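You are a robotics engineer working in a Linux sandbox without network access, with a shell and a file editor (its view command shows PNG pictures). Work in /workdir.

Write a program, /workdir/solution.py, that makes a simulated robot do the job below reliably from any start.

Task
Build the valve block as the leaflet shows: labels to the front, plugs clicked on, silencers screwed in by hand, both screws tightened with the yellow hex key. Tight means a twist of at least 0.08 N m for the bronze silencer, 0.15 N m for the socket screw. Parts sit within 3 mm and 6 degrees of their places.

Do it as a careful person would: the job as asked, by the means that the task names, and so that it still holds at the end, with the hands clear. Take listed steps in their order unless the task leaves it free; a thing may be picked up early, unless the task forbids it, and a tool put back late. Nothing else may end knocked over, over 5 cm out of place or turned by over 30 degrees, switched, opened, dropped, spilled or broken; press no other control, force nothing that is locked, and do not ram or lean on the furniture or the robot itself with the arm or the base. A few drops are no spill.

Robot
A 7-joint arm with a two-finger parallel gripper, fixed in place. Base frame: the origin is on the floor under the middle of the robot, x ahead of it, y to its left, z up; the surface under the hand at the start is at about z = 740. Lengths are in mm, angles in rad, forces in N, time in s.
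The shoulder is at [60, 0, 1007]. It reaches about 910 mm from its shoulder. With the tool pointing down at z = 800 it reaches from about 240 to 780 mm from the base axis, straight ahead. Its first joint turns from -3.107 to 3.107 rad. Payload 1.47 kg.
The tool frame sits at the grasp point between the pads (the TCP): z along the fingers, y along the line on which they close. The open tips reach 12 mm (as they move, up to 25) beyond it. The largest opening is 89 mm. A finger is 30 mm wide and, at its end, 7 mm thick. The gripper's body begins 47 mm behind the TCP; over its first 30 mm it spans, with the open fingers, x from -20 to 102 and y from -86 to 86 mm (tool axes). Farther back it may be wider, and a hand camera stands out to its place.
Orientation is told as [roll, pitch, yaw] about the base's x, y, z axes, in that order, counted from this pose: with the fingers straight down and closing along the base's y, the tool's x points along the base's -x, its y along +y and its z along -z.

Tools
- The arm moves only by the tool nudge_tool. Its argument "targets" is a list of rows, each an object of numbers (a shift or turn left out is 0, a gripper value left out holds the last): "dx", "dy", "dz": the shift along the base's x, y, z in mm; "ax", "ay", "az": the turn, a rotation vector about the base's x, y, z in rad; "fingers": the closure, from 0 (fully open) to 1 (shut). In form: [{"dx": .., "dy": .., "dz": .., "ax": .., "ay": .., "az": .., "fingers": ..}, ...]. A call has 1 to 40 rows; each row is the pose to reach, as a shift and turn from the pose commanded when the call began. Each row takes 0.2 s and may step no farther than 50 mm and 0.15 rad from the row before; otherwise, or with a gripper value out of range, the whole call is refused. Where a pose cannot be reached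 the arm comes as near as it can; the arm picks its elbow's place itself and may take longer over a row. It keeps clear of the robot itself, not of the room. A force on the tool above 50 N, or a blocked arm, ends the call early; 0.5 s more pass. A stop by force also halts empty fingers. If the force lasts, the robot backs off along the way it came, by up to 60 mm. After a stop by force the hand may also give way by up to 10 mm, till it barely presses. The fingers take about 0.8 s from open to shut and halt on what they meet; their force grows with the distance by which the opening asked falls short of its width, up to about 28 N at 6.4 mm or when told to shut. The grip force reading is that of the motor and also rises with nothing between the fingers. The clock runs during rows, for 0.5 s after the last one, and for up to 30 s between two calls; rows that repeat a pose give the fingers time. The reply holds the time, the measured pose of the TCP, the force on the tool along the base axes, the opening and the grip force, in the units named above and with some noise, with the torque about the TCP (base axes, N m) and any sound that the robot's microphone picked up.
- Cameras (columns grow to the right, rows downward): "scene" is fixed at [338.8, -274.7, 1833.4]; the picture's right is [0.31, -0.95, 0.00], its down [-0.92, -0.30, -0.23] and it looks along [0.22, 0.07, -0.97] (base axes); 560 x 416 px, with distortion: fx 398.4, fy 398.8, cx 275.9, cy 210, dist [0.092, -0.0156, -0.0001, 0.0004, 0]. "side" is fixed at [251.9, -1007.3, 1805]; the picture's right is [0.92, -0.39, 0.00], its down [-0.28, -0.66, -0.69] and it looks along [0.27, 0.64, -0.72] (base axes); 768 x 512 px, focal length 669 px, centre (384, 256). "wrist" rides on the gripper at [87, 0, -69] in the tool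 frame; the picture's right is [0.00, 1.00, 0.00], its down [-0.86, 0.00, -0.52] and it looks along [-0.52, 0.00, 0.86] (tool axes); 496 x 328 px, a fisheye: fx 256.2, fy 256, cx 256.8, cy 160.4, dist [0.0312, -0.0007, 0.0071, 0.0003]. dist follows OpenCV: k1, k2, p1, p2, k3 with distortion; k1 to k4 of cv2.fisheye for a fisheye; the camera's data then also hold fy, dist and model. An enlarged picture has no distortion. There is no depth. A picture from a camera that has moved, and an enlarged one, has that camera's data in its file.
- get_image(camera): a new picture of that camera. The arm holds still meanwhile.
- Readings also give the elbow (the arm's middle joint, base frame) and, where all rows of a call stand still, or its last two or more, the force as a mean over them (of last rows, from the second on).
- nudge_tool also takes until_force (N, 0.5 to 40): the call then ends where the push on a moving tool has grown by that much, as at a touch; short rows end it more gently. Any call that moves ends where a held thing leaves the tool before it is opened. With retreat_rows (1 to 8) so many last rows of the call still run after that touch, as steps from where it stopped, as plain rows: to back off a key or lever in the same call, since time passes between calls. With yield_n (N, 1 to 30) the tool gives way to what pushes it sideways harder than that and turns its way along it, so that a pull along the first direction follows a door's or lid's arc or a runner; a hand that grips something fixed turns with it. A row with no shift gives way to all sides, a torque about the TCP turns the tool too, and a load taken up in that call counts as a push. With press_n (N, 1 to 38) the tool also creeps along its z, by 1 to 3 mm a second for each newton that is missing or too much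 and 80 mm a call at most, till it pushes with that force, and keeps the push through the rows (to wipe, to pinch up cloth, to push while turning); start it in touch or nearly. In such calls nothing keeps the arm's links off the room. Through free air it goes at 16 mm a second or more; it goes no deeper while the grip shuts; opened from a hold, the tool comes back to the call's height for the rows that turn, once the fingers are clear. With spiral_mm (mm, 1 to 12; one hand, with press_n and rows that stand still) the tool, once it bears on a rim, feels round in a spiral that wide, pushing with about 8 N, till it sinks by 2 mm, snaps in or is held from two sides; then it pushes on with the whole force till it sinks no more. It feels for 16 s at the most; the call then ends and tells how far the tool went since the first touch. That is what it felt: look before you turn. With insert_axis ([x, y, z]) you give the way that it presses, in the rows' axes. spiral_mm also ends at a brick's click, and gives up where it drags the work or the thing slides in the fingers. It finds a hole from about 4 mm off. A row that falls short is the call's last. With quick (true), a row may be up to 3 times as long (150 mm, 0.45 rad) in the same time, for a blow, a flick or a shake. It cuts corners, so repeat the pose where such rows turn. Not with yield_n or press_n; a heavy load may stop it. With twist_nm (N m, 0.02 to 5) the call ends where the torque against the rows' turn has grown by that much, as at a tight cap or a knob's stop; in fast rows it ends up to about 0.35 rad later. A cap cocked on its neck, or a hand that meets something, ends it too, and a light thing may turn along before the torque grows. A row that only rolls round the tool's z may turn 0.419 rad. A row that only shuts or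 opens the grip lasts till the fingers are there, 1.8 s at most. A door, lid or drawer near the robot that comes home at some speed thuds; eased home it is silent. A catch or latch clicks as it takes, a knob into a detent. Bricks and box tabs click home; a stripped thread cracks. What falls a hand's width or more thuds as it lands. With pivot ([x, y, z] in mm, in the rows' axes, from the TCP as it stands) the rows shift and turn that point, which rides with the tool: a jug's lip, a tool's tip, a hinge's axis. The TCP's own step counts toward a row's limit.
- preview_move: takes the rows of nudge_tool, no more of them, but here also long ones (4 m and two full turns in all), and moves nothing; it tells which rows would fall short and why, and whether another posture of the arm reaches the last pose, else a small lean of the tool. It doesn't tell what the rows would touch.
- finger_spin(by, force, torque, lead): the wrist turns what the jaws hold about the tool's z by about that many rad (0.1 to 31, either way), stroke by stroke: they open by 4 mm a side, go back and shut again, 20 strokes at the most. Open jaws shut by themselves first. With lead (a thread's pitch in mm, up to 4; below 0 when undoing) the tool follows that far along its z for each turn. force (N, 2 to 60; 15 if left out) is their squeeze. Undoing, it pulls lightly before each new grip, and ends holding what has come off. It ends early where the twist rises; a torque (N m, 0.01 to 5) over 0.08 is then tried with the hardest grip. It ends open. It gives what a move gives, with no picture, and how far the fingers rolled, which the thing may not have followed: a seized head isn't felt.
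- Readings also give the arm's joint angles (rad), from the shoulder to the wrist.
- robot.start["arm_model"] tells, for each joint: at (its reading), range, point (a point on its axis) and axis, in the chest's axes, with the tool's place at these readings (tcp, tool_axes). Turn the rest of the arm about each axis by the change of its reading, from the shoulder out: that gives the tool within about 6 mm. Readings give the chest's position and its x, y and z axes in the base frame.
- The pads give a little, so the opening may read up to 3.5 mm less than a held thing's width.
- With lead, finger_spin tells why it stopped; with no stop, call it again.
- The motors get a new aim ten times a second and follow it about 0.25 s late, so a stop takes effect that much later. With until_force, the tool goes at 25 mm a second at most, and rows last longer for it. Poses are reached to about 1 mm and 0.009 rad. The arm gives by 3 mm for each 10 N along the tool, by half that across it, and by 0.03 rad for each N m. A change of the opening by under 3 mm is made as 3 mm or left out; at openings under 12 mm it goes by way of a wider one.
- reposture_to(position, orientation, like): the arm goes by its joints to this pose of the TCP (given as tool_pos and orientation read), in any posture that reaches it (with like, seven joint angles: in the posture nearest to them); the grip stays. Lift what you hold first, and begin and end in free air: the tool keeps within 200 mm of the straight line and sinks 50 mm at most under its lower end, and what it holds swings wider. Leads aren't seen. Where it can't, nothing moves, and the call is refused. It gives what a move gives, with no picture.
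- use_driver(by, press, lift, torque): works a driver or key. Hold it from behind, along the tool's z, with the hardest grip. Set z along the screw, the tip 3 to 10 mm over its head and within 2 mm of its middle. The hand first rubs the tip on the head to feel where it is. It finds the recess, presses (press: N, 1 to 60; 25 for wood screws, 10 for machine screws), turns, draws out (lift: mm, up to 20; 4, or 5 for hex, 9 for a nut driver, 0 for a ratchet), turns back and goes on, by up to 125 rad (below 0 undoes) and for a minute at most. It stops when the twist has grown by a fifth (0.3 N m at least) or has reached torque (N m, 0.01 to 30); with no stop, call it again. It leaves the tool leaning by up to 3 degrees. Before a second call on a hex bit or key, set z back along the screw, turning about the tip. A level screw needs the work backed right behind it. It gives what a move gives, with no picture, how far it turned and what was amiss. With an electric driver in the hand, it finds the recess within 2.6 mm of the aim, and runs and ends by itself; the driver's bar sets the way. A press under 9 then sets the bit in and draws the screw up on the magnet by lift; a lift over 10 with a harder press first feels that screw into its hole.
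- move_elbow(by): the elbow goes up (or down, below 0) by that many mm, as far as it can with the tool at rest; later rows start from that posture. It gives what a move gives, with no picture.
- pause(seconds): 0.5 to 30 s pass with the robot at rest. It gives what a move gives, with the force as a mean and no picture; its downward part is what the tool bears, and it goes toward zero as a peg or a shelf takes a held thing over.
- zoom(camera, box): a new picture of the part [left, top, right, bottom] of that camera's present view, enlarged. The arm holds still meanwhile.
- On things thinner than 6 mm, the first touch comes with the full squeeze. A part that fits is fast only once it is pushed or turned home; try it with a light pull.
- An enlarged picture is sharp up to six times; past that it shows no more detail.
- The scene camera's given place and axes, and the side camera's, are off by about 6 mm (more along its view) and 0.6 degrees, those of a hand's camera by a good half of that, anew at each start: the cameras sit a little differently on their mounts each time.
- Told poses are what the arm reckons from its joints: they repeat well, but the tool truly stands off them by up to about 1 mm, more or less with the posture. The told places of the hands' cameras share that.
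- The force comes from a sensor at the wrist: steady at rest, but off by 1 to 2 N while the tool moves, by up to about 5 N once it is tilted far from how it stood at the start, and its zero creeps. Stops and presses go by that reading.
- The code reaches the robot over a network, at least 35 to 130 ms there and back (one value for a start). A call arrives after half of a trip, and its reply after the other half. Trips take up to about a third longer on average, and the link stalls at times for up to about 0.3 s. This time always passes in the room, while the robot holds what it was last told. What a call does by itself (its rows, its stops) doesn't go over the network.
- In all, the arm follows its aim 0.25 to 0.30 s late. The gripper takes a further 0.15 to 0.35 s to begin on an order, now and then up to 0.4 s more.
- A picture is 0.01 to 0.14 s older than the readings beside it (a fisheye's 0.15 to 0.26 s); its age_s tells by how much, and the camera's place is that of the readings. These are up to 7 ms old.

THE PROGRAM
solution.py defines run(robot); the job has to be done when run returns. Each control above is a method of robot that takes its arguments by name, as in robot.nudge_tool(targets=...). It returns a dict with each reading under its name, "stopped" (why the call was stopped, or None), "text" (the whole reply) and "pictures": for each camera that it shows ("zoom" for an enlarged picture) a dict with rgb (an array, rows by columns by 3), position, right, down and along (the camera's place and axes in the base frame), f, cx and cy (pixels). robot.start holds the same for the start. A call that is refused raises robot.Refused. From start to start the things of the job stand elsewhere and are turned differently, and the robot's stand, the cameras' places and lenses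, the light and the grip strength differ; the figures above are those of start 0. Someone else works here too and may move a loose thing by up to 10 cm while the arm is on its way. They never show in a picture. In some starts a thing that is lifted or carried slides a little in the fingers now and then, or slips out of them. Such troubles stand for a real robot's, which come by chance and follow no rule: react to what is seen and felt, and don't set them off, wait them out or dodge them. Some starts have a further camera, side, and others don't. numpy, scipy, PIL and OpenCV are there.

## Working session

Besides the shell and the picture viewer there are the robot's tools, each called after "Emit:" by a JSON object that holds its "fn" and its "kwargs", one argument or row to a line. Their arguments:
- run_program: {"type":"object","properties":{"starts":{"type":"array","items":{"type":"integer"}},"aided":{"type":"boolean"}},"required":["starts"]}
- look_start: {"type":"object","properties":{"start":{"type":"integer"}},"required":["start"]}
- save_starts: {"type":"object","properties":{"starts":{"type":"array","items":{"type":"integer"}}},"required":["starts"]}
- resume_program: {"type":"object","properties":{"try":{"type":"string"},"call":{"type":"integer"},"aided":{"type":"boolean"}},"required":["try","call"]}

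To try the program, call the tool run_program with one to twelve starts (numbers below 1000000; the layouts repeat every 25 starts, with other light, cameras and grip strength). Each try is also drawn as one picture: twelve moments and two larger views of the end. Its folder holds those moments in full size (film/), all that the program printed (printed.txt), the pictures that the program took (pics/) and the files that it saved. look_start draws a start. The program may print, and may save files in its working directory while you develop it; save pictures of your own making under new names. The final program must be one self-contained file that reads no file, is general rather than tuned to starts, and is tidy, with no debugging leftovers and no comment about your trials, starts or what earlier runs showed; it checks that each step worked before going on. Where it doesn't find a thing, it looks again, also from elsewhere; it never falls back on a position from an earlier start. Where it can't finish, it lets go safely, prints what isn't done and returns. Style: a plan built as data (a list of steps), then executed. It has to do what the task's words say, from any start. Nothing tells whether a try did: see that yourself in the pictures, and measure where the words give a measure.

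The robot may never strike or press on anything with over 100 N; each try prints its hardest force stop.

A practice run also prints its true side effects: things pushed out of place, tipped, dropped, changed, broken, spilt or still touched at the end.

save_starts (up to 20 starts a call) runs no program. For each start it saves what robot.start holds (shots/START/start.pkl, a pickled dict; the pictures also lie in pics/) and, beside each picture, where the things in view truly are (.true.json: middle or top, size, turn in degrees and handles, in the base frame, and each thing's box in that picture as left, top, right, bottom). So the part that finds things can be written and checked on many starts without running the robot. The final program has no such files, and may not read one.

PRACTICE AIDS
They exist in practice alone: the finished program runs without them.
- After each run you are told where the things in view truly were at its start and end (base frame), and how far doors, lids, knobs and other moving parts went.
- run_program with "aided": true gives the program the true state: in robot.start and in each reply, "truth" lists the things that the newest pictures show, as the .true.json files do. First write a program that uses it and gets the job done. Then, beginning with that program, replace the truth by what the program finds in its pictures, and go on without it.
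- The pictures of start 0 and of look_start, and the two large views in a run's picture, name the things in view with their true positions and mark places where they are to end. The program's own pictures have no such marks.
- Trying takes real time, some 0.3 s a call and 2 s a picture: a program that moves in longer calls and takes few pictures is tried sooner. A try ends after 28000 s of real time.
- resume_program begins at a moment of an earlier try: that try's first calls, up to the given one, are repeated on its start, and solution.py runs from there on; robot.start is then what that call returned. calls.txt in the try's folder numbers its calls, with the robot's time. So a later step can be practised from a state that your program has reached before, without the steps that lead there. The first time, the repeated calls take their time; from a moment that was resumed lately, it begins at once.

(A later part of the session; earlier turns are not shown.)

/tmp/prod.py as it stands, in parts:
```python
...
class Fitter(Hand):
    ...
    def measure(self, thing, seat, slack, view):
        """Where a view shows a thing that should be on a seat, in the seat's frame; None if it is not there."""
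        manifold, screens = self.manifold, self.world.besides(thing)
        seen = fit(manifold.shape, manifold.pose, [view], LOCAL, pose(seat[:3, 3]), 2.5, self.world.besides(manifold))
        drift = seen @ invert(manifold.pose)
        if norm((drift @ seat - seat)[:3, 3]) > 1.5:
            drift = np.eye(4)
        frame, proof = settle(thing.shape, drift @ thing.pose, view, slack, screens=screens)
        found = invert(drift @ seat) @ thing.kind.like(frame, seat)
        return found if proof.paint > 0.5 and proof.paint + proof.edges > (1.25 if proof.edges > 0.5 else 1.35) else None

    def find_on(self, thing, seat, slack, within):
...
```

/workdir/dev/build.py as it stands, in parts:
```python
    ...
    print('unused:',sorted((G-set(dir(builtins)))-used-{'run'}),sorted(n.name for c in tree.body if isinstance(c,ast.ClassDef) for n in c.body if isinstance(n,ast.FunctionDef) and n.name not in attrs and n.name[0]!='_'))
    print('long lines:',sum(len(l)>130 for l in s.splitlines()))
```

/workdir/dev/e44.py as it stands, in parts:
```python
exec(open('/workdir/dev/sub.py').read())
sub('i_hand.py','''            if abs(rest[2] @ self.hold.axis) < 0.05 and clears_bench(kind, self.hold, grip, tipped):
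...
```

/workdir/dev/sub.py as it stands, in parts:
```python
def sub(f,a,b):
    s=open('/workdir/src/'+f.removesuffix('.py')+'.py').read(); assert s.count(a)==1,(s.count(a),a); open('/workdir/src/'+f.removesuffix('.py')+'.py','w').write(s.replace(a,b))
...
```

```bash
cd /workdir; cat src/h_plan.py src/g_arm.py
```

```text
# ---------------------------------------------------------------- room to move, and grips

# The hand behind its fingers, with some room to spare: palm, body, wrist, camera and the camera's bracket.
HAND = Shape(block(52, 116, -80, -42), block(88, 124, -175, -72), rod(52, -290, -170),
             block(56, 56, -80, -42, (82, 0)), block(110, 60, -150, -72, (74, 0)))
CAMERA = np.array([87.0, 0.0, -69.0])
SIGHT = np.array([-0.36, 0.0, 0.933])       # a line of sight from the camera that passes the fingers
HOVER = 55.0            # how far over a grip the hand stops to look
STEEPEST = 1.25         # the most that the hand is tilted at the bench
KEY_STRETCH = STRETCH - 22      # leaves enough reach to put the key back after it has slid in the fingers

# A way to hold a kind: the axis that the fingers close along, the width there, the point to centre the pads on,
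# and how far the finger tips should and must reach past that point. The first is the one that it is mounted with.
Hold = namedtuple('Hold', 'axis width heart reach least')
HOLDS = {
    VALVE: (Hold(Y, 52, (0, 0, 19), 9, -2), Hold(X, 22, (0, 0, 19), 9, -2), Hold(Z, 34, (0, -14, 17), 9, -2)),
    BLANK: (Hold(Y, 52, (0, 0, 19), 9, -2), Hold(X, 22, (0, 0, 19), 9, -2), Hold(Z, 34, (0, 0, 17), 9, -2)),
    PLUG: (Hold(Y, 20, (0, 0, 14), 8, -4), Hold(X, 18, (0, 0, 14), 8, -4)),
    BAR: (Hold(Y, 26, (44, 0, 8), 5, 1), Hold(Y, 26, (0, 0, 8), 5, -1), Hold(Z, 14, (44, 0, 7), 8, -1)),
    SILENCER: (Hold(X, 19, (0, 0, 23), 7, 1), Hold(X, 20, (0, 0, 8), 7, 1), Hold(Z, 39, (0, 0, 12.5), 6, 1)),
    SCREW: (Hold(X, 13, (0, 0, 4), 3, -1), Hold(turn(X * 0.15) @ Z, 25, (0, 0, -4.5), 3, -1)),
    KEY: (Hold(X, 76, (0, 0, 97), 9, 3), Hold(Y, 16, (0, 0, 97), 9, 3), Hold(X, 7, (0, 0, 60), 4, 1)),
}
STYLES = [(aside, shallow) for aside in (0, -12, 12) for shallow in (False, True)]       # of a grip where room is short
SEATED = (Z, 2.1)       # the plane that the fingers stay above when a thing is on its seat or in a holder
# `pose` is the thing's, `grip` the tool's in the thing's frame, and `goal` where to set it down for a new grip.
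Pick = namedtuple('Pick', 'pose hold grip opening goal')


class Trouble(Exception):
    """A move did not go as planned; the step may be tried again."""


def tilt_of(frame):
    """How far a tool is from pointing straight down."""
    return math.acos(np.clip(-frame[2, 2], -1, 1))


def outward(point):
    """The axis of the turn that makes a hand over this point reach away from the shoulder."""
    return np.cross(level(heading(point - SHOULDER)), Z)


def opened(width, by=8.0):
    return min(width + by, WIDEST)


def lowest(tool, parts):
    """The height of the lowest point of some shapes that are placed in the tool frame."""
    return min(carry(tool @ frame, shape.hull)[:, 2].min() for shape, frame in parts)


class Room:
    """The bench, and points on the things that are in the way. Distances to them count as `leeway` mm more."""

    def __init__(self, things, leeway=0.0):
        clouds = [carry(thing.pose, thing.shape.cloud) for thing in things]
        self.points = np.vstack([np.zeros((0, 3)), *clouds])
        self.shyness = np.concatenate([[], *(np.full(len(cloud), 10.0 * (thing.kind is LEAFLET) - leeway)
                                             for thing, cloud in zip(things, clouds))])

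    def around(self, shape, frame, far=30.0):
        """How far a placed shape is from the nearest thing, or `far` if that is less."""
        corners = carry(frame, shape.hull)
        near = ((self.points > corners.min(0) - far - 10) & (self.points < corners.max(0) + far + 10)).all(1)
        return (shape.distance(carry(invert(frame), self.points[near])) - self.shyness[near]).min(initial=far)

    def for_hand(self, tool, opening):
        """The room that the hand has at this pose; negative if the arm cannot put it there."""
        over_bench = carry(tool, HAND.hull)[:, 2].min() - BENCH
        if over_bench < 0 or joints_for(tool) is None:
            return -1.0
        return min(over_bench + 3, self.around(HAND, tool) * 1.5, self.around(fingers(round(opening)), tool))

    def for_parts(self, tool, parts):
        """The room that some shapes have that are placed in the tool frame."""
        return min(self.around(shape, tool @ frame) for shape, frame in parts)

    def clears(self, tools, parts, least):
        """Whether such shapes keep off the bench, and have so much room, at all of these poses."""
        return all(lowest(tool, parts) > BENCH + 10 and self.for_parts(tool, parts) >= least for tool in tools)

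    def takes(self, tool, opening, rise=HOVER, least=2.0):
        """Whether the hand can come straight down to this pose."""
        return self.for_hand(tool, opening) >= least and joints_for(shifted(tool, Z * rise)) is not None


def variants(kind, frame):
    """The poses of a kind that look the same as this one; of a lying round thing, those with a nearly level x."""
    count = kind.folds or 12
    angles = [math.tau * step / count for step in range(count)]
    if not kind.folds and abs(frame[2, 2]) < 0.99:
        angles = [heading(frame[2, :2]) + side + roll for roll in (0, -0.25, 0.25) for side in (-QUARTER, QUARTER)]
    return [frame @ pose(axes=turn(Z * angle)) for angle in angles]


def floor_of(kind, axes):
    """The plane, in a thing's frame, that the fingers must stay above when it is set down with these axes."""
    return axes[2], kind.shape.lowest(axes[2]) + 2


def grip_with(kind, hold, axes, floors, aside=0, shallow=False):
    """The tool's pose in a thing's frame that keeps the finger tips off the floors, or None.

    The pads are to lie as near as may be to so far `aside` of the hold's heart, and to reach deep unless `shallow`.
    """
    across, closing, along = axes.T
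    round_side = not (kind.folds or hold.axis[2])       # the pads must reach well past its middle
    least = hold.least + 4 * (1 - abs(along[2])) * round_side
    shifts = np.arange(-12, 13, 2)
    reach = np.full(len(shifts), float(least + 2 if shallow else max(hold.reach, least + 1)))
    for up, height in floors:
        corner = 15 * abs(up @ across) + (hold.width / 2 + 12) * abs(up @ closing)
        free = up @ hold.heart + shifts * (up @ across) - corner
        reach = np.minimum(reach, (free - height) / max(-up @ along, 0.02))
    best = np.argmax(100 * (reach >= least) + reach - 0.25 * np.abs(shifts - aside))
    if reach[best] < least or any(up @ along > 0.05 for up, _ in floors):
        return None
    return pose(hold.heart + shifts[best] * across + (reach[best] - tip_depth(hold.width)) * along, axes)


def approaches(thing):
    """The ways in which the hand can meet a thing as it lies: its pose, the hold, and the tool's axes in its frame."""
    kind = thing.kind
    for frame, hold, side in itertools.product(variants(kind, thing.pose), HOLDS[kind], (1, -1)):
        if abs(frame[2, :3] @ hold.axis) < 0.6 and (side > 0 or kind.folds or hold.axis[2]):
            for angle in np.radians(np.arange(0, 360, 5)):
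                along = turn(hold.axis * angle) @ (X if hold.axis[2] else -Z)
                axes = np.c_[np.cross(side * hold.axis, along), side * hold.axis, along]
                if tilt_of(frame[:3, :3] @ axes) <= STEEPEST:
                    yield frame, hold, axes


def hides_tip(grip):
    """Whether the key's handle comes between the camera and the key's tip in this grip."""
    camera = carry(grip, CAMERA)
    return KEY.shape.hides(np.array([15 * Z + 8 * level(heading(camera))]), camera, 3)[0]


def picks(thing, rest, room, joints, styles=STYLES[:1]):
    """The picks that there is room for and after which the thing can be put into a rest, the best first.

    With no rest, the thing is to be mounted.
    """
    kind = thing.kind
    floors = [SEATED if rest is None or thing.pose[2, 2] > 0.99 else floor_of(kind, rest)]
    rest = np.eye(3) if rest is None else rest
    floors += [floor_of(kind, rest)]
    for style in styles:
        found = []
        for frame, hold, axes in approaches(thing):
            grip = grip_with(kind, hold, axes, [floor_of(kind, frame[:3, :3]), *floors], *style)
            if grip is None or abs(rest[2] @ hold.axis) > 0.05 or kind is KEY and hides_tip(grip):
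                continue
            posture = joints_for(frame @ grip, KEY_STRETCH if kind is KEY else STRETCH)
            if posture is not None and HAND.distance(carry(invert(grip), kind.shape.cloud)).min() > 3:
                tilts = np.array([tilt_of(frame @ grip), tilt_of(rest @ axes)])
                awkward = grip[2, 0] < -0.1 if kind is KEY else kind.folds == 1 and grip[0, 0] < 0
                cost = (tilts @ (1 + tilts) + 0.03 * np.abs(posture - joints).sum()
                        + 0.5 * (hold is not HOLDS[kind][0]) + 0.2 * awkward)
                found.append((cost, frame, hold, grip))
        for least, spare in ((5, 14), (2, 14), (1.5, 7)):
            for _, frame, hold, grip in sorted(found, key=lambda option: option[0]):
                if room.takes(frame @ grip, opened(hold.width, spare), least=least):
                    yield Pick(frame, hold, grip, opened(hold.width, spare), None)


def free_spots(room, kind, near):
    """Places within easy reach where the bench has room for a thing of this kind, the nearest first."""
    spots = [np.array([x, y, BENCH]) for x in range(420, 701, 40) for y in range(-440, 441, 40)]
    spots = sorted((spot for spot in spots if norm(spot[:2] - SHOULDER[:2]) < 640), key=lambda spot: norm(spot - near))
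    needed = kind.shape.radius + 30
    free = (spot for spot in spots if np.linalg.norm(room.points[:, :2] - spot[:2], axis=1).min() > needed)
    return list(itertools.islice(free, 12))


def clears_bench(kind, hold, grip, rest):
    """Whether the hand stays over the bench when it sets a thing down in this rest."""
    hull = np.vstack([HAND.hull, fingers(round(opened(hold.width))).hull])
    return carry(kind.standing(rest, Z, BENCH) @ grip, hull)[:, 2].min() > BENCH + 0.5


def put_down(kind, hold, grip, rest, room, spots, joints):
    """Where on these spots the hand can set down what it holds, in this rest, the easiest first at each spot."""
    for spot in spots:
        frames = [kind.standing(turn(Z * step * math.pi / 8) @ rest, spot, BENCH) for step in range(16)]
        postures = [(frame, joints_for(frame @ grip, STRETCH - 10)) for frame in frames]
        reachable = [(frame, norm(posture - joints)) for frame, posture in postures if posture is not None]
        for frame, _ in sorted(reachable, key=lambda pair: pair[1]):
            if room.takes(frame @ grip, opened(hold.width), least=4):
                yield frame


def plan_pick(thing, others, serves, joints):
    """A pick whose grip `serves` the work to come; or else one that brings the thing nearer to such a pick; or None."""
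    kind, room, verdicts = thing.kind, Room(others), {}
    spots = free_spots(room, kind, thing.middle)

    def direct(thing):
        for pick in picks(thing, None, room, joints):
            way = (pick.hold.width, *np.round(pick.grip, 2).ravel())
            if way not in verdicts:
                verdicts[way] = serves(pick.hold, pick.grip)
            if verdicts[way]:
                return pick
        return None

    def distinct(thing, rest, styles):
        taken = []
        for pick in picks(thing, rest, room, joints, styles):
            new = all(np.abs(pick.grip - other)[:3, :3].max() > 0.2 for other in taken)
            if new and clears_bench(kind, pick.hold, pick.grip, rest):
                taken.append(pick.grip)
                yield pick

    def plan(thing, regrips, effort, styles=STYLES[:1]):
        if not regrips:
            return direct(thing)
        for rest in kind.stations[:1] if regrips == 1 else kind.stations:
            for pick in itertools.islice(distinct(thing, rest, styles), 4):
                goals = put_down(kind, pick.hold, pick.grip, rest, room, spots, joints_for(pick.pose @ pick.grip))
                for goal in itertools.islice(goals, 24):
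                    askew = (Thing(kind, swung(goal, carry(goal, kind.heart), Z * angle)) for angle in (-0.12, 0.12))
                    if next(effort) < 200 and all(plan(each, regrips - 1, effort) for each in askew):
                        return pick._replace(goal=goal)
        return None

    def topplings():
        for pick in picks(thing, thing.pose[:3, :3], room, joints, STYLES):
            for tipped in (pick.pose[:3, :3] @ turn(pick.hold.axis * lean) for lean in (1, -1)):
                if tilt_of(tipped @ pick.grip[:3, :3]) < 1.1:
                    for goal in put_down(kind, pick.hold, pick.grip, tipped, room, spots, joints):
                        yield pick._replace(goal=goal)

    if not kind.folds and thing.pose[2, 2] < -0.5:      # no grip can turn a round thing over that stands on its head
        return next(topplings(), None)
    return next(filter(None, (plan(thing, regrips, itertools.count(), STYLES) for regrips in range(4))), None)


def drags(thing, room, joints):
    """Where the shut finger tips can bear on a thing's top, with shifts that draw it into the open; the best first."""
    kind, heart = thing.kind, carry(thing.pose, thing.kind.heart)
    top = np.r_[heart[:2], carry(thing.pose, corners_of(kind.shape.pieces[0]))[:, 2].max()]
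    rolling = np.cross(thing.pose[:3, 2], Z) * (not kind.folds)     # the way in which it would roll from under the tips
    shifts = [35 * (way - 0.72 * rolling * (rolling @ way)) for way in map(level, np.arange(16) * math.pi / 8)]
    tight = min(room.around(kind.shape, thing.pose), 3) - 0.5

    def gain(shift):
        reach, free = norm((heart + shift - SHOULDER)[:2]), room.around(kind.shape, shifted(thing.pose, shift), 45)
        return free - 0.2 * abs(reach - 480) - 0.5 * max(420 - (heart + shift)[0], 0) - 0.1 * shift @ thing.pose[:3, 2]

    found = []
    for yaw, aside, lean in itertools.product(np.arange(24) * math.pi / 12, (0, -6, 6, -11, 11), (0, 0.5)):
        tool = hand_down(top + aside * level(yaw) + Z * tip_depth(0), yaw)
        tool = swung(tool, top, outward(top) * lean)
        if room.takes(tool, 0, least=1.5):
            cost = 4 * lean + abs(aside) / 11 - abs(rolling @ level(yaw)) - 0.3 * min(room.for_hand(tool, 0), 5)
            found.append((cost + 0.05 * np.abs(joints_for(tool) - joints).sum(), tool))
    for shift in sorted(shifts, key=gain, reverse=True):
        if all(room.around(kind.shape, shifted(thing.pose, shift * share)) > tight for share in (0.3, 0.6, 1)):
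            for _, tool in sorted(found, key=lambda pair: pair[0]):
                if all(room.takes(shifted(tool, shift * share), 0, least=1.5) for share in (0.5, 1)):
                    yield tool, shift


def arcs(room, tool, about, opening, first, last):
    """The unbroken runs of angles between two bounds through which the tool can swing about an upright."""
    runs, before = [[]], None
    for angle in np.arange(first, last + 0.01, math.pi / 24):
        swing = swung(tool, about, Z * angle)
        joints = joints_for(swing, STRETCH - 15) if room.takes(swing, opening, 36) else None
        if joints is None or before is not None and np.abs(joints - before).max() > 0.6:
            runs.append([])
        runs[-1] += [] if joints is None else [angle]
        before = joints
    return runs


def sector(room, tool, about, opening):
    """The highest and the lowest angle of the widest swing, of a little over half a turn at most, about an upright."""
    widest = max(arcs(room, tool, about, opening, -HALF, 2.5 * HALF), key=len)[:48] or [0.0]
    spare = max(0, len(widest) - 29) // 2
    return widest[-1 - spare], widest[spare]


def seat_for(seat, kind, room, hold, grip):
    """The like of a seat at which there is room to mount a thing with this grip, and to turn it; or None."""
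    if kind in (SILENCER, SCREW, KEY):
        if tilt_of(seat @ grip) > 0.85 or not any(hold is each for each in HOLDS[kind][:1 + (kind is KEY)]):
            return None
        opening = hold.width if kind is KEY else opened(hold.width)
        high, low = sector(room, shifted(seat @ grip, Z * 3), seat[:3, 3], opening)
        return swung(seat, seat[:3, 3], Z * high) if high - low > (1.3 if kind is KEY else 0.5) else None
    if hold is not HOLDS[kind][0] or tilt_of(seat @ grip) > 0.2 or kind is BAR and grip[0, 0] < 0:
        return None
    return next((frame for frame in sorted(variants(kind, seat), key=lambda frame: -(frame @ grip)[:3, 0] @ seat[:3, 0])
                 if room.takes(frame @ grip, opened(hold.width))), None)


def route(room, start, goal, joints, parts):
    """The lowest clear way between two poses: straight up, then by the joints, and straight down.

    Gives the poses along its middle part, or None.
    """
    def raised(tool, height):
        if height < lowest(tool, parts) + 3:
            return tool
        up, inward = shifted(tool, Z * (height - lowest(tool, parts))), -level(heading(tool[:3, 3] - SHOULDER))
        drawn = (shifted(up, inward * by) for by in range(0, 240, 12))
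        return next((each for each in drawn if joints_for(each, roll_limit=4) is not None), None)

    def usual(tool):
        posture = joints_for(tool, math.inf, 4)
        return joints if posture is None else posture

    margins = [min(room.for_parts(end, parts) - 1, 8) for end in (start, goal)]
    for height in BENCH + np.arange(55, 400, 22):
        first, last = raised(start, height), raised(goal, height)
        if first is None or last is None or joints_for(last) is None:
            continue
        before = joints + wrap(usual(first) - usual(start))     # the elbow may have strayed from its usual place
        swing = joints_for(last) - before
        shares = np.linspace(0, 1, 2 + int(norm(swing * [30, 30, 15, 25, 12, 15, 8])))
        way = [first, *(tool_at(before + share * swing) for share in shares[1:-1]), last]
        legs = (between(start, first, 15), between(goal, last, 15), way)
        if all(room.clears(leg, parts, margin) for leg, margin in zip(legs, (*margins, 12))):
            return way
    return None


def viewpoints(point, distance, side, joints):
    """Poses from which the hand's camera sees a point from a distance, and from one side if given; the best first."""
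    found = []
    for step, nod, lean in itertools.product(range(16), (0, 0.3, -0.3), (0, 0.35, 0.7)):
        axes = turn(outward(point) * lean) @ turn(Z * step * math.pi / 8) @ HAND_DOWN @ turn(Y * nod)
        tool = pose(point - axes @ (CAMERA + distance * SIGHT), axes)
        posture = joints_for(tool, STRETCH - 5)
        if posture is not None:
            wanted = -Z if side is None else -0.8 * Z - 0.6 * level(side)
            found.append((norm(axes @ SIGHT - wanted) * (1 if side is None else 3) + 0.6 * tilt_of(tool)
                          + 0.05 * np.abs(posture - joints).sum(), tool))
    return [tool for _, tool in sorted(found, key=lambda pair: pair[0])]
# ---------------------------------------------------------------- the robot's controls

WIDEST = 89.0


def way_between(frame, other):
    """How far two poses differ, with a turn counted as it shows 100 mm away."""
    return norm(twist_of(invert(frame) @ other) * (1, 1, 1, 100, 100, 100))


def between(start, end, step=45.0, bend=0.14):
    """The poses on the straight way from one pose to another, without the first."""
    shift, swing = end[:3, 3] - start[:3, 3], turn_of(end[:3, :3] @ start[:3, :3].T)
    count = max(1, math.ceil(max(norm(shift) / step, norm(swing) / bend) - 1e-6))
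    return [pose(start[:3, 3] + shift * k / count, turn(swing * k / count) @ start[:3, :3])
            for k in range(1, count + 1)]


class Arm:
    """The robot's controls in terms of poses. `aim` is the commanded pose, from which the rows of a move count."""

    def __init__(self, robot):
        self.robot, self.snapped = robot, False
        self.note(robot.start)
        self.aim = self.tool

    def note(self, reply):
        self.reply, self.opening, self.stopped = reply, reply['opening'], reply['stopped']
        self.tool = pose(reply['tool_pos'], Rotation.from_euler('xyz', reply['orientation']).as_matrix() @ HAND_DOWN)
        self.force, self.moment = np.array(reply['wrist_force']), np.array(reply['moment'])
        self.joints = np.array(reply['joint angles'])
        self.snapped |= any(line.startswith('heard') and 'snap' in line for line in reply['text'].splitlines())

    def follow(self, poses, opening=None, **options):
        """Goes through the poses, one row each, and tells whether it got to the last."""
        for first in range(0, len(poses), 40):
            chunk, start = poses[first:first + 40], self.aim
            rows = [dict(zip(('dx', 'dy', 'dz', 'ax', 'ay', 'az'),
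                             map(float, [*(goal - start)[:3, 3], *turn_of(goal[:3, :3] @ start[:3, :3].T)])))
                    for goal in chunk]
            if opening is not None:
                rows[0]['fingers'] = float(np.clip(1 - opening / WIDEST, 0, 1))
            self.note(self.robot.nudge_tool(targets=rows, **options))
            if not self.stopped and 'out of reach' not in self.reply['text']:
                self.aim = chunk[-1]
                continue
            self.aim = self.tool
            if "row's line" in self.reply['text']:
                line = [step for pair in zip([start, *chunk], chunk) for step in between(*pair, 0.1, 0.001)]
                self.aim = min(line, key=lambda step: way_between(step, self.tool))
            return False
        return True

    def go(self, *goals, step=45.0, bend=0.14, **options):
        """Goes straight to each goal in turn and settles at the last."""
        poses = [row for pair in zip([self.aim, *goals], goals) for row in between(*pair, step, bend)]
        return self.follow(poses + poses[-1:], **options)

    def reposture(self, goal, joints):
        angles = Rotation.from_matrix(goal[:3, :3] @ HAND_DOWN).as_euler('xyz')
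        self.note(self.robot.reposture_to(position=goal[:3, 3].tolist(), orientation=angles.tolist(),
                                          like=joints.tolist()))
        self.aim = self.tool if self.stopped else goal
        return not self.stopped

    def rest(self):
        self.follow([self.aim] * 2)

    def grip(self, opening):
        self.follow([self.aim], opening)
```

```bash
cd /workdir; cat src/e_kinds.py src/f_world.py
```

```text
# ---------------------------------------------------------------- the things of the job

QUARTER, HALF = math.pi / 2, math.pi


class Kind:
    """A kind of thing. Its origin is the middle of the face that it is mounted by, and its z points up from there.

    `folds` is how often it looks the same in a turn about z (0 for a round thing), and `rests` are the turns that
    take it from upright to each way in which it can lie on a level surface. Its `stations` are the rests in which the
    hand sets it down for a new grip.
    """

    def __init__(self, name, count, folds, shape, rests=(Z * 0,), feet=0.0):
        self.name, self.count, self.folds, self.shape, self.feet = name, count, folds, shape, feet
        self.rests = [turn(rest) for rest in rests]
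        self.stations = [rest for rest in self.rests if rest[2, 2] > -0.5]
        self.paint, self.heart = shape.pieces[0].paint, corners_of(shape.pieces[0]).mean(0)

    def standing(self, axes, spot, floor):
        """The pose with these axes that rests on a floor with its heart over a spot."""
        place = spot - axes @ self.heart
        return pose((*place[:2], floor + self.feet - self.shape.lowest(axes[2])), axes)

    def headings(self, axes, count=12):
        """These axes turned about the vertical in steps, leaving out those that look the same."""
        steps = count if abs(axes[2, 2]) < 0.999 else count // self.folds if self.folds else 1
        return [turn(Z * 2 * math.pi * step / count) @ axes for step in range(steps)]

    def like(self, frame, model):
        """Of the poses that look the same as this one, the nearest to a model."""
        angle = heading((invert(frame) @ model)[:, 0])
        return frame @ pose(axes=turn(Z * (angle - wrap(angle, 2 * math.pi / self.folds) if self.folds else angle)))

    def gap(self, frame, other):
        """The farthest that any point lies from its like at the other pose."""
        hull = self.shape.hull
        return np.linalg.norm(carry(self.like(frame, other), hull) - carry(other, hull), axis=1).max()

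    def apart(self, frame, other):
        """Whether two poses differ by more than a fit would mend."""
        return self.gap(frame, other) > 7 or norm(turn_of(invert(self.like(frame, other)) @ other)) > 0.6


STATIONS = (-48, -16, 16, 48)
PORTS, POSTS = ((-102, 18), (102, 18)), ((-78, -12), (78, -12))
BAR_TOP = 48
SLOTS = (-63.75, -21.25, 21.25, 63.75)
LABEL = block(18.4, 0.1, 10.7, 27.1, (0, -25.9))
PIN_HOLES = ((0, -14, 0, 4.6), (0, 14, 0, 3.1))
ON_SIDES = (Z * 0, Y * QUARTER, Y * -QUARTER, X * QUARTER, X * -QUARTER)

LEAFLET = Kind('leaflet', 1, 1, Shape(block(420, 1, 0, 303, paint='white')), rests=[X * -0.523])
MANIFOLD = Kind('manifold', 1, 1, Shape(
    block(280, 104, -30.1, -30, paint='navy'), block(240, 69.5, -30, -0.05, paint='mirror'), block(240, 69.5, -0.05, 0),
    *(rod(radius, 0, 7, (x, y), paint='brass') for x in STATIONS for y, radius in ((-14, 4), (14, 2.5))),
    *(rod(8.8, 0, 37.6, post) for post in POSTS),
    rims=[(*port, 0, 5.75) for port in PORTS] + [(*post, 37.6, 4.25) for post in POSTS]
    + [(x, y, -26, 3.4) for x in (-130, 130) for y in (-42, 42)]), feet=5.9)
TRAY = Kind('parts holder', 1, 2, Shape(block(170, 50, -25, 0, paint='white')), feet=1)
STAND = Kind('key holder', 1, 4, Shape(block(63.8, 63.8, -48, 0, paint='white'), rims=[(0, 0, 0, 4.6)]), feet=4)
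BAR = Kind('clamp bar', 1, 2, Shape(
    block(184, 26, 0, 14, paint='yellow'), rims=[(x, 0, *mouth) for x in (-78, 78) for mouth in ((14, 4.5), (0, 9.2))]),
    rests=[Z * 0, X * QUARTER, X * HALF, Y * -QUARTER])
KEY = Kind('hex key', 1, 2, Shape(
    block(76, 15.9, 88.4, 106, rounding=3.9, paint='yellow'), rod(3.3, 1.6, 88.4, paint='black')),
    rests=[X * (QUARTER - 0.05), Y * (QUARTER - 0.362)])
VALVE = Kind('valve', 3, 1, Shape(
    block(21.66, 27.6, 0, 34, (0, -12), 0.5, 'blue'), block(21.66, 24, 0, 34, (0, 13.8), 0.5, 'black'),
    block(9.6, 7.6, 34, 40.5, (0, 14), paint='brass'), LABEL, rims=PIN_HOLES),
    rests=[*ON_SIDES, X * (HALF - 0.17)])
BLANK = Kind('blanking block', 1, 1, Shape(
    block(21.66, 51.6, 0, 34, rounding=0.5, paint='red'), LABEL, rims=PIN_HOLES),
    rests=[*ON_SIDES, X * HALF])
PLUG = Kind('plug', 3, 2, Shape(
    block(17.8, 19.9, 0, 24, rounding=1.6, paint='orange'), rod(3, 24, 26, rounding=(0, 0.8)),
    block(10.6, 8.6, -0.05, 0.05, paint='orange')),
    rests=[Z * 0, Y * QUARTER, X * QUARTER, Y * (HALF - 0.3), X * (HALF - 0.27)])
SILENCER = Kind('silencer', 2, 0, Shape(
    rod(8.95, 6, 30, paint='bronze'), rod(7.5, 10, 32.1, paint='bronze'), rod(9.95, 0, 6, paint='brass'),
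    rod(5, -7, 0, paint='brass')),
    rests=[Z * 0, X * (QUARTER + 0.04), X * HALF])
SCREW = Kind('screw', 2, 0, Shape(
    rod(6.45, 0, 8, rounding=(0.5, 0.5), paint='black'), rod(3.9, -17, 0, paint='black')),
    rests=[Z * 0, X * (QUARTER - 0.15), X * HALF])
KINDS = (LEAFLET, MANIFOLD, TRAY, STAND, BAR, KEY, VALVE, BLANK, PLUG, SILENCER, SCREW)


# ---------------------------------------------------------------- finding things

RESTING = (5, 5, 0.2, 0.003, 0.003, 0.2)        # the slack of a thing on a level surface
KNOWN = (2, 2, 0.1, 0.003, 0.003, 0.03)         # of one whose place is known well
LOOSE = (8, 8, 8, 0.02, 0.02, 0.1)              # of one seen by a camera that is not calibrated yet
FREE = (4, 4, 8, 0.25, 0.25, 0.25)              # and of one that leans on another
LEANS = [lean * level(math.tau * step / count) for lean, count in ((0.25, 6), (0.55, 10)) for step in range(count)]
# What may hide or hold other things is looked for first, and like parts twice, as one may hide another.
BY_TURNS = ((LEAFLET,), (TRAY, STAND), (BAR, KEY, VALVE, BLANK, PLUG, SILENCER), (VALVE, PLUG, SILENCER), (SCREW,))
Guess = namedtuple('Guess', 'kind pose proof')


class Thing:
    def __init__(self, kind, frame):
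        self.kind, self.shape, self.pose = kind, kind.shape, frame
        self.fixed = kind is MANIFOLD       # it is not expected to move
        self.clicked = False                # it was heard to snap home
        self.failures = 0                   # of tries to pick or fit it; at 1, it is set down for a new grip
        self.views = []                     # the close ones that showed it where it is now

    @property
    def middle(self):
        return carry(self.pose, self.shape.middle)


def sound(proof):
    return min(proof.shown, proof.edges) > 0.45 and proof.paint + proof.edges > (1.3 if proof.paint > 0.62 else 1.5)


def guesses(kind, starts, views, screens, slack=RESTING, most=4):
    """The distinct poses to which the best of these starts settle, the likeliest first."""
    shape, step, distinct = kind.shape, kind.shape.radius / 3, []
    slid = sorted((slide(shape, start, views, screens, step) for start in starts), key=lambda pair: -pair[1])
    for frame, score in slid:
        promising = score > max(0, 0.7 * slid[0][1])
        if promising and len(distinct) < most and all(kind.apart(frame, other) for other in distinct):
            distinct.append(frame)
    distinct += [swung(frame, carry(frame, shape.middle), Z * HALF) for frame in distinct[:1]]
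    found = []
    for frame in distinct:
        scale = min(view.scale(frame[:3, 3]) for view in views)
        frame = fit(shape, slide(shape, frame, views, screens, step)[0], views, slack,
                    reach=max(2.0, 4 * scale, shape.radius / 25), screens=screens)
        toppled = (1 - frame[2, 2]) ** 2 * 20 * scale       # a coarse picture needs more to show an unusual pose
        found.append(handicapped(Guess(kind, frame, judge(shape, frame, views, screens)), toppled))
    return sorted(found, key=lambda guess: -guess.proof.merit)


def handicapped(guess, by):
    return guess._replace(proof=guess.proof._replace(merit=guess.proof.merit - by))


def leaning(kind, flat, view, screens):
    """The leaning poses of a thing that a view bears out well, given the best guesses of it lying flat."""
    flat = [guess.pose for guess in flat if guess.proof.paint > 0.6]
    starts = [swung(frame, carry(frame, kind.heart), lean) for frame in flat for lean in LEANS]
    found = guesses(kind, starts, [view], screens, FREE, 8)
    found = guesses(kind, [guess.pose for guess in found[:3]], [view], screens, FREE)
    return [handicapped(guess, 15) for guess in found if guess.proof.edges > 0.7]


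def right_way_round(thing, views):
    """The pose of a thing that looks nearly alike from both ends, by the vote of some views."""
    found = [guess for view in views for guess in guesses(thing.kind, [thing.pose], [view], (), LOOSE)]
    sides = [[guess for guess in found if side * guess.pose[:, 0] @ thing.pose[:, 0] > 0] for side in (1, -1)]
    winners = max(sides, key=lambda side: sum(guess.proof.merit for guess in side))
    return max(winners, key=lambda guess: guess.proof.merit).pose


def calibrate(eye, manifold, views):
    """Finds how the camera sits on the hand, and where the manifold stands, from views of it from several sides.

    Gives how far, in mm, the views still disagree.
    """
    shape = manifold.shape
    manifold.pose = MANIFOLD.standing(turn(Z * heading(manifold.pose[:, 0])), manifold.middle, BENCH)
    for reach, needed in ((5, 2), (3, 2), (2, 3)):
        sightings, start = [], manifold.pose
        for view in views:
            frame = slide(shape, start, [view], (), 4)[0] if reach > 2 else start
            frame = fit(shape, frame, [view], LOOSE, reach=reach)
            points = view.edges(shape, frame, ())[0][::8]
            trace('calib', reach, judge(shape, frame, [view]).edges)  # dev
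            if judge(shape, frame, [view]).edges > 0.7:
                sightings.append((view, carry(invert(frame), points), view.pixels(points), view.scale(frame[:3, 3])))
        if len(sightings) < needed:
            return math.inf

        def misses(change):
            eye.mount = eye.told @ twist(change[:6])
            manifold.pose = start @ pose((*change[6:8], 0), turn(Z * change[8]))
            return np.vstack([(view.pixels(carry(manifold.pose, points)) - pixels) * scale / len(points) ** 0.5
                              for view, points, pixels, scale in sightings]).ravel()

        def strains(change):
            return np.r_[misses(change) / 0.2, change[:3] / 4, change[3:6] / 0.007]

        best = least_squares(strains, np.zeros(9))
    return norm(misses(best.x)) / math.sqrt(len(sightings))


class World:
    """The things whose places are known, and the one in the hand, which is not among them."""

    def __init__(self):
        self.things, self.held = [], None
        self.lost_at = None     # where a thing went missing that has not been looked for yet
        self.decoys = []        # things that a close look did not bear out
        self.upset = False      # a thing has fallen or gone missing, and may lean on another

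    def of(self, kind):
        return [thing for thing in self.things if thing.kind is kind]

    def besides(self, *things):
        return [thing for thing in self.things if thing not in things]

    def loose(self, kind):
        return [thing for thing in self.of(kind) if not thing.fixed]

    def mounted(self, kind, seat):
        """The thing of this kind that has been mounted at a seat, or None."""
        return next((thing for thing in self.of(kind) if thing.fixed and norm((thing.pose - seat)[:2, 3]) < 8), None)

    def lose(self, thing):
        """Forgets a thing that is not where it was thought to be."""
        self.things, self.lost_at, self.upset = self.besides(thing), np.r_[thing.middle[:2], BENCH], True

    def doubt(self, thing):
        """Forgets a thing that may have been something else, and leaves it out of the next search."""
        self.lose(thing)
        self.decoys += [] if self.berthed(thing.kind, thing.pose) else [thing]

    def lacks(self, kind):
        return len(self.of(kind)) + bool(self.held and self.held.kind is kind) < kind.count

    def berths(self, kind):
        """The poses at which holders take a thing of this kind."""
        if kind is KEY:
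            return [stand.pose @ pose(Z * -44) for stand in self.of(STAND)]
        return [tray.pose @ pose(X * slot) for tray in self.of(TRAY) for slot in SLOTS if not kind.folds]

    def berthed(self, kind, frame):
        return any(norm((frame - berth)[:3, 3]) < 8 for berth in self.berths(kind))

    def blobs(self, kind, view):
        """The middles of the patches of a kind's paint that no known thing accounts for."""
        known = [thing for thing in self.things
                 if thing.kind.paint == kind.paint or thing.kind not in (MANIFOLD, TRAY, STAND)]
        paint = view.paints[PAINTS.index(kind.paint)] * ~view.covered(known, 3)
        smallest = np.prod(np.sort(np.ptp(corners_of(kind.shape.pieces[0]), axis=0))[1:]) / 4
        longest = 3 * kind.shape.radius if kind is SCREW else math.inf      # gaps and shadows are black too
        found = []
        for level in (0.3, 0.98) if kind is SCREW else (0.3,):
            _, _, stats, middles = cv2.connectedComponentsWithStats((paint > level).astype(np.uint8))
            for middle, (_, _, width, height, area) in zip(middles[1:], stats[1:]):
                spot = view.point_at(middle, BENCH + 20)
                scale = view.scale(spot)
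                sized = area * scale ** 2 > smallest and max(width, height) * scale < longest
                within = norm(spot - SHOULDER) < (1300 if kind is LEAFLET else 930)
                if sized and within and all(norm(middle - other) * scale > 6 for other in found):
                    found.append(middle)
        return found

    def floor_at(self, spot):
        """The height of the top that a thing would rest on at this spot."""
        tops = [BENCH]
        for thing in self.things:
            if (thing.fixed or thing.kind in (TRAY, STAND)) and thing.pose[2, 2] > 0.99:
                local = carry(invert(thing.pose), spot)
                tops += [thing.pose[2, 3] + piece.high[2] for piece in thing.shape.blocks
                         if ((piece.low < local) & (local < piece.high))[:2].all()]
        return max(tops)

    def starts(self, kind, view, pixel):
        """Poses from which to try a kind on a patch of its paint: first those in a holder, then those on a top."""
        hearts = [(berth, carry(berth, kind.heart)) for berth in self.berths(kind)]
        berths = [berth for berth, heart in hearts if norm(view.pixels(heart) - pixel) * view.scale(heart) < 20]
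        if berths:
            yield [pose(berth[:3, 3], axes) for berth in berths for axes in kind.headings(np.eye(3))]
        resting = []
        for rest in kind.rests:
            raised = carry(kind.standing(rest, Z, 0), kind.heart)[2]
            floors = {self.floor_at(view.point_at(pixel, BENCH + top + raised)) for top in (0, 26, 36, 52, 76)}
            for floor in floors | {BENCH}:
                spot = view.point_at(pixel, floor + raised)
                if 0 <= self.floor_at(spot) - floor < 8:
                    resting += [kind.standing(axes, spot, floor) for axes in kind.headings(rest)]
        yield resting

    def likely(self, kind, view, pixel, screens, slack=RESTING, known=()):
        """The poses of a kind that a view bears out at a pixel, the likeliest first. Of a known thing more is asked."""
        found = guesses(kind, known, [view], screens, slack)
        for starts in self.starts(kind, view, pixel):
            found += guesses(kind, starts, [view], screens, slack, 8 if known else 4)
            found.sort(key=lambda guess: -guess.proof.merit)
            if any(sound(guess.proof) and guess.proof.edges > 0.7 * bool(known) for guess in found):
                break
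        else:
            found += leaning(kind, found[:4], view, screens) if self.upset else []
        return sorted((guess for guess in found if sound(guess.proof)), key=lambda guess: -guess.proof.merit)

    def notice(self, views, kinds, slack=RESTING):
        """Adds the things of these kinds that the views show and that are not known yet."""
        found = []
        for kind, view in itertools.product(filter(self.lacks, kinds), views):
            for pixel in self.blobs(kind, view):
                found += [(guess, view) for guess in self.likely(kind, view, pixel, self.things, slack)[:1]]
        for guess, view in sorted(found, key=lambda pair: (not self.berthed(*pair[0][:2]), -pair[0].proof.merit)):
            proof = judge(guess.kind.shape, guess.pose, [view], self.things)
            heart = carry(guess.pose, guess.kind.heart)
            others = self.things + [decoy for decoy in self.decoys if decoy.kind is guess.kind]
            alone = all(thing.shape.distance(carry(invert(thing.pose), [heart]))[0] > 3 for thing in others)
            if sound(proof) and proof.area > 0.7 * guess.proof.area and alone and self.lacks(guess.kind):
                self.things.append(Thing(guess.kind, guess.pose))
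                trace('noticed', guess.kind.name, guess.pose, proof)  # dev

    def review(self, views):
        """Forgets the loose things that the views show to be gone, and adds those that they show anew."""
        for view, thing in itertools.product(views, list(self.things)):
            if not thing.fixed and thing in self.things:
                proof = judge(thing.shape, thing.pose, [view], self.besides(thing))
                if proof.shown > 0.7 and proof.area > thing.shape.radius ** 2 / 2 and proof.paint < 0.55:
                    self.things.remove(thing)
                    trace('gone', thing.kind.name, thing.pose, proof)  # dev
        for kinds in BY_TURNS:
            self.notice(views, kinds)

    def examine(self, thing, view):
        """Settles a loose thing's pose from a close view.

        Gives the lead of that pose over the best other one, or None if the view does not show the thing.
        """
        kind, screens = thing.kind, self.besides(thing)
        found = self.likely(kind, view, view.pixels(carry(thing.pose, kind.heart)), screens, known=[thing.pose])
        if not found:
            return None
        if norm(carry(found[0].pose, kind.shape.middle) - thing.middle) > 5:
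            thing.views = []

        def merit(guess):
            refits = [fit(kind.shape, guess.pose, [old], RESTING, reach=2, screens=screens) for old in thing.views]
            earlier = [judge(kind.shape, refit, [old], screens).merit for refit, old in zip(refits, thing.views)]
            return guess.proof.merit + sum(earlier)

        (best, frame), *others = sorted(((merit(guess), guess.pose) for guess in found), key=lambda pair: -pair[0])
        trace('examined', kind.name, frame, found[0].proof, [(round(best - m), round(kind.gap(frame, f))) for m, f in others])  # dev
        thing.pose = settle(kind.shape, kind.like(frame, thing.pose), view, RESTING, screens=screens)[0]
        thing.views = thing.views[-2:] + [view]
        for holder in self.of(STAND if kind is KEY else TRAY) if self.berthed(kind, frame) else ():
            holder.pose = fit(holder.shape, holder.pose, [view], KNOWN, screens=self.besides(holder))
        return min((best - rival for rival, other in others if kind.apart(frame, other)), default=math.inf)
```

```bash
cd /workdir; cat > /tmp/e1.py <<'EOF'
exec(open('dev/sub.py').read())
sub('j_work', """        return found if proof.paint > 0.5 and proof.paint + proof.edges > (1.25 if proof.edges > 0.5 else 1.35) else None
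""", """        needed = 1.25 if proof.edges > 0.5 else 1.35
        return found if proof.paint > 0.5 and proof.paint + proof.edges > needed else None
""")
EOF
cat dev/sub.py; python3 /tmp/e1.py; sed -i 's/len(l)>130/len(l)>120/' dev/build.py; python3 dev/build.py prod out=/tmp/prod.py; python3 dev/build.py
```

```text
def sub(f,a,b):
    s=open('/workdir/src/'+f.removesuffix('.py')+'.py').read(); assert s.count(a)==1,(s.count(a),a); open('/workdir/src/'+f.removesuffix('.py')+'.py','w').write(s.replace(a,b))
def cut(f,a,b,new):
    s=open('/workdir/src/'+f.removesuffix('.py')+'.py').read(); i=s.index(a); j=s.index(b,i) if b else len(s); open('/workdir/src/'+f.removesuffix('.py')+'.py','w').write(s[:i]+new+s[j:])
2151 lines
unused: [] []
long lines: 0
2239 lines
```

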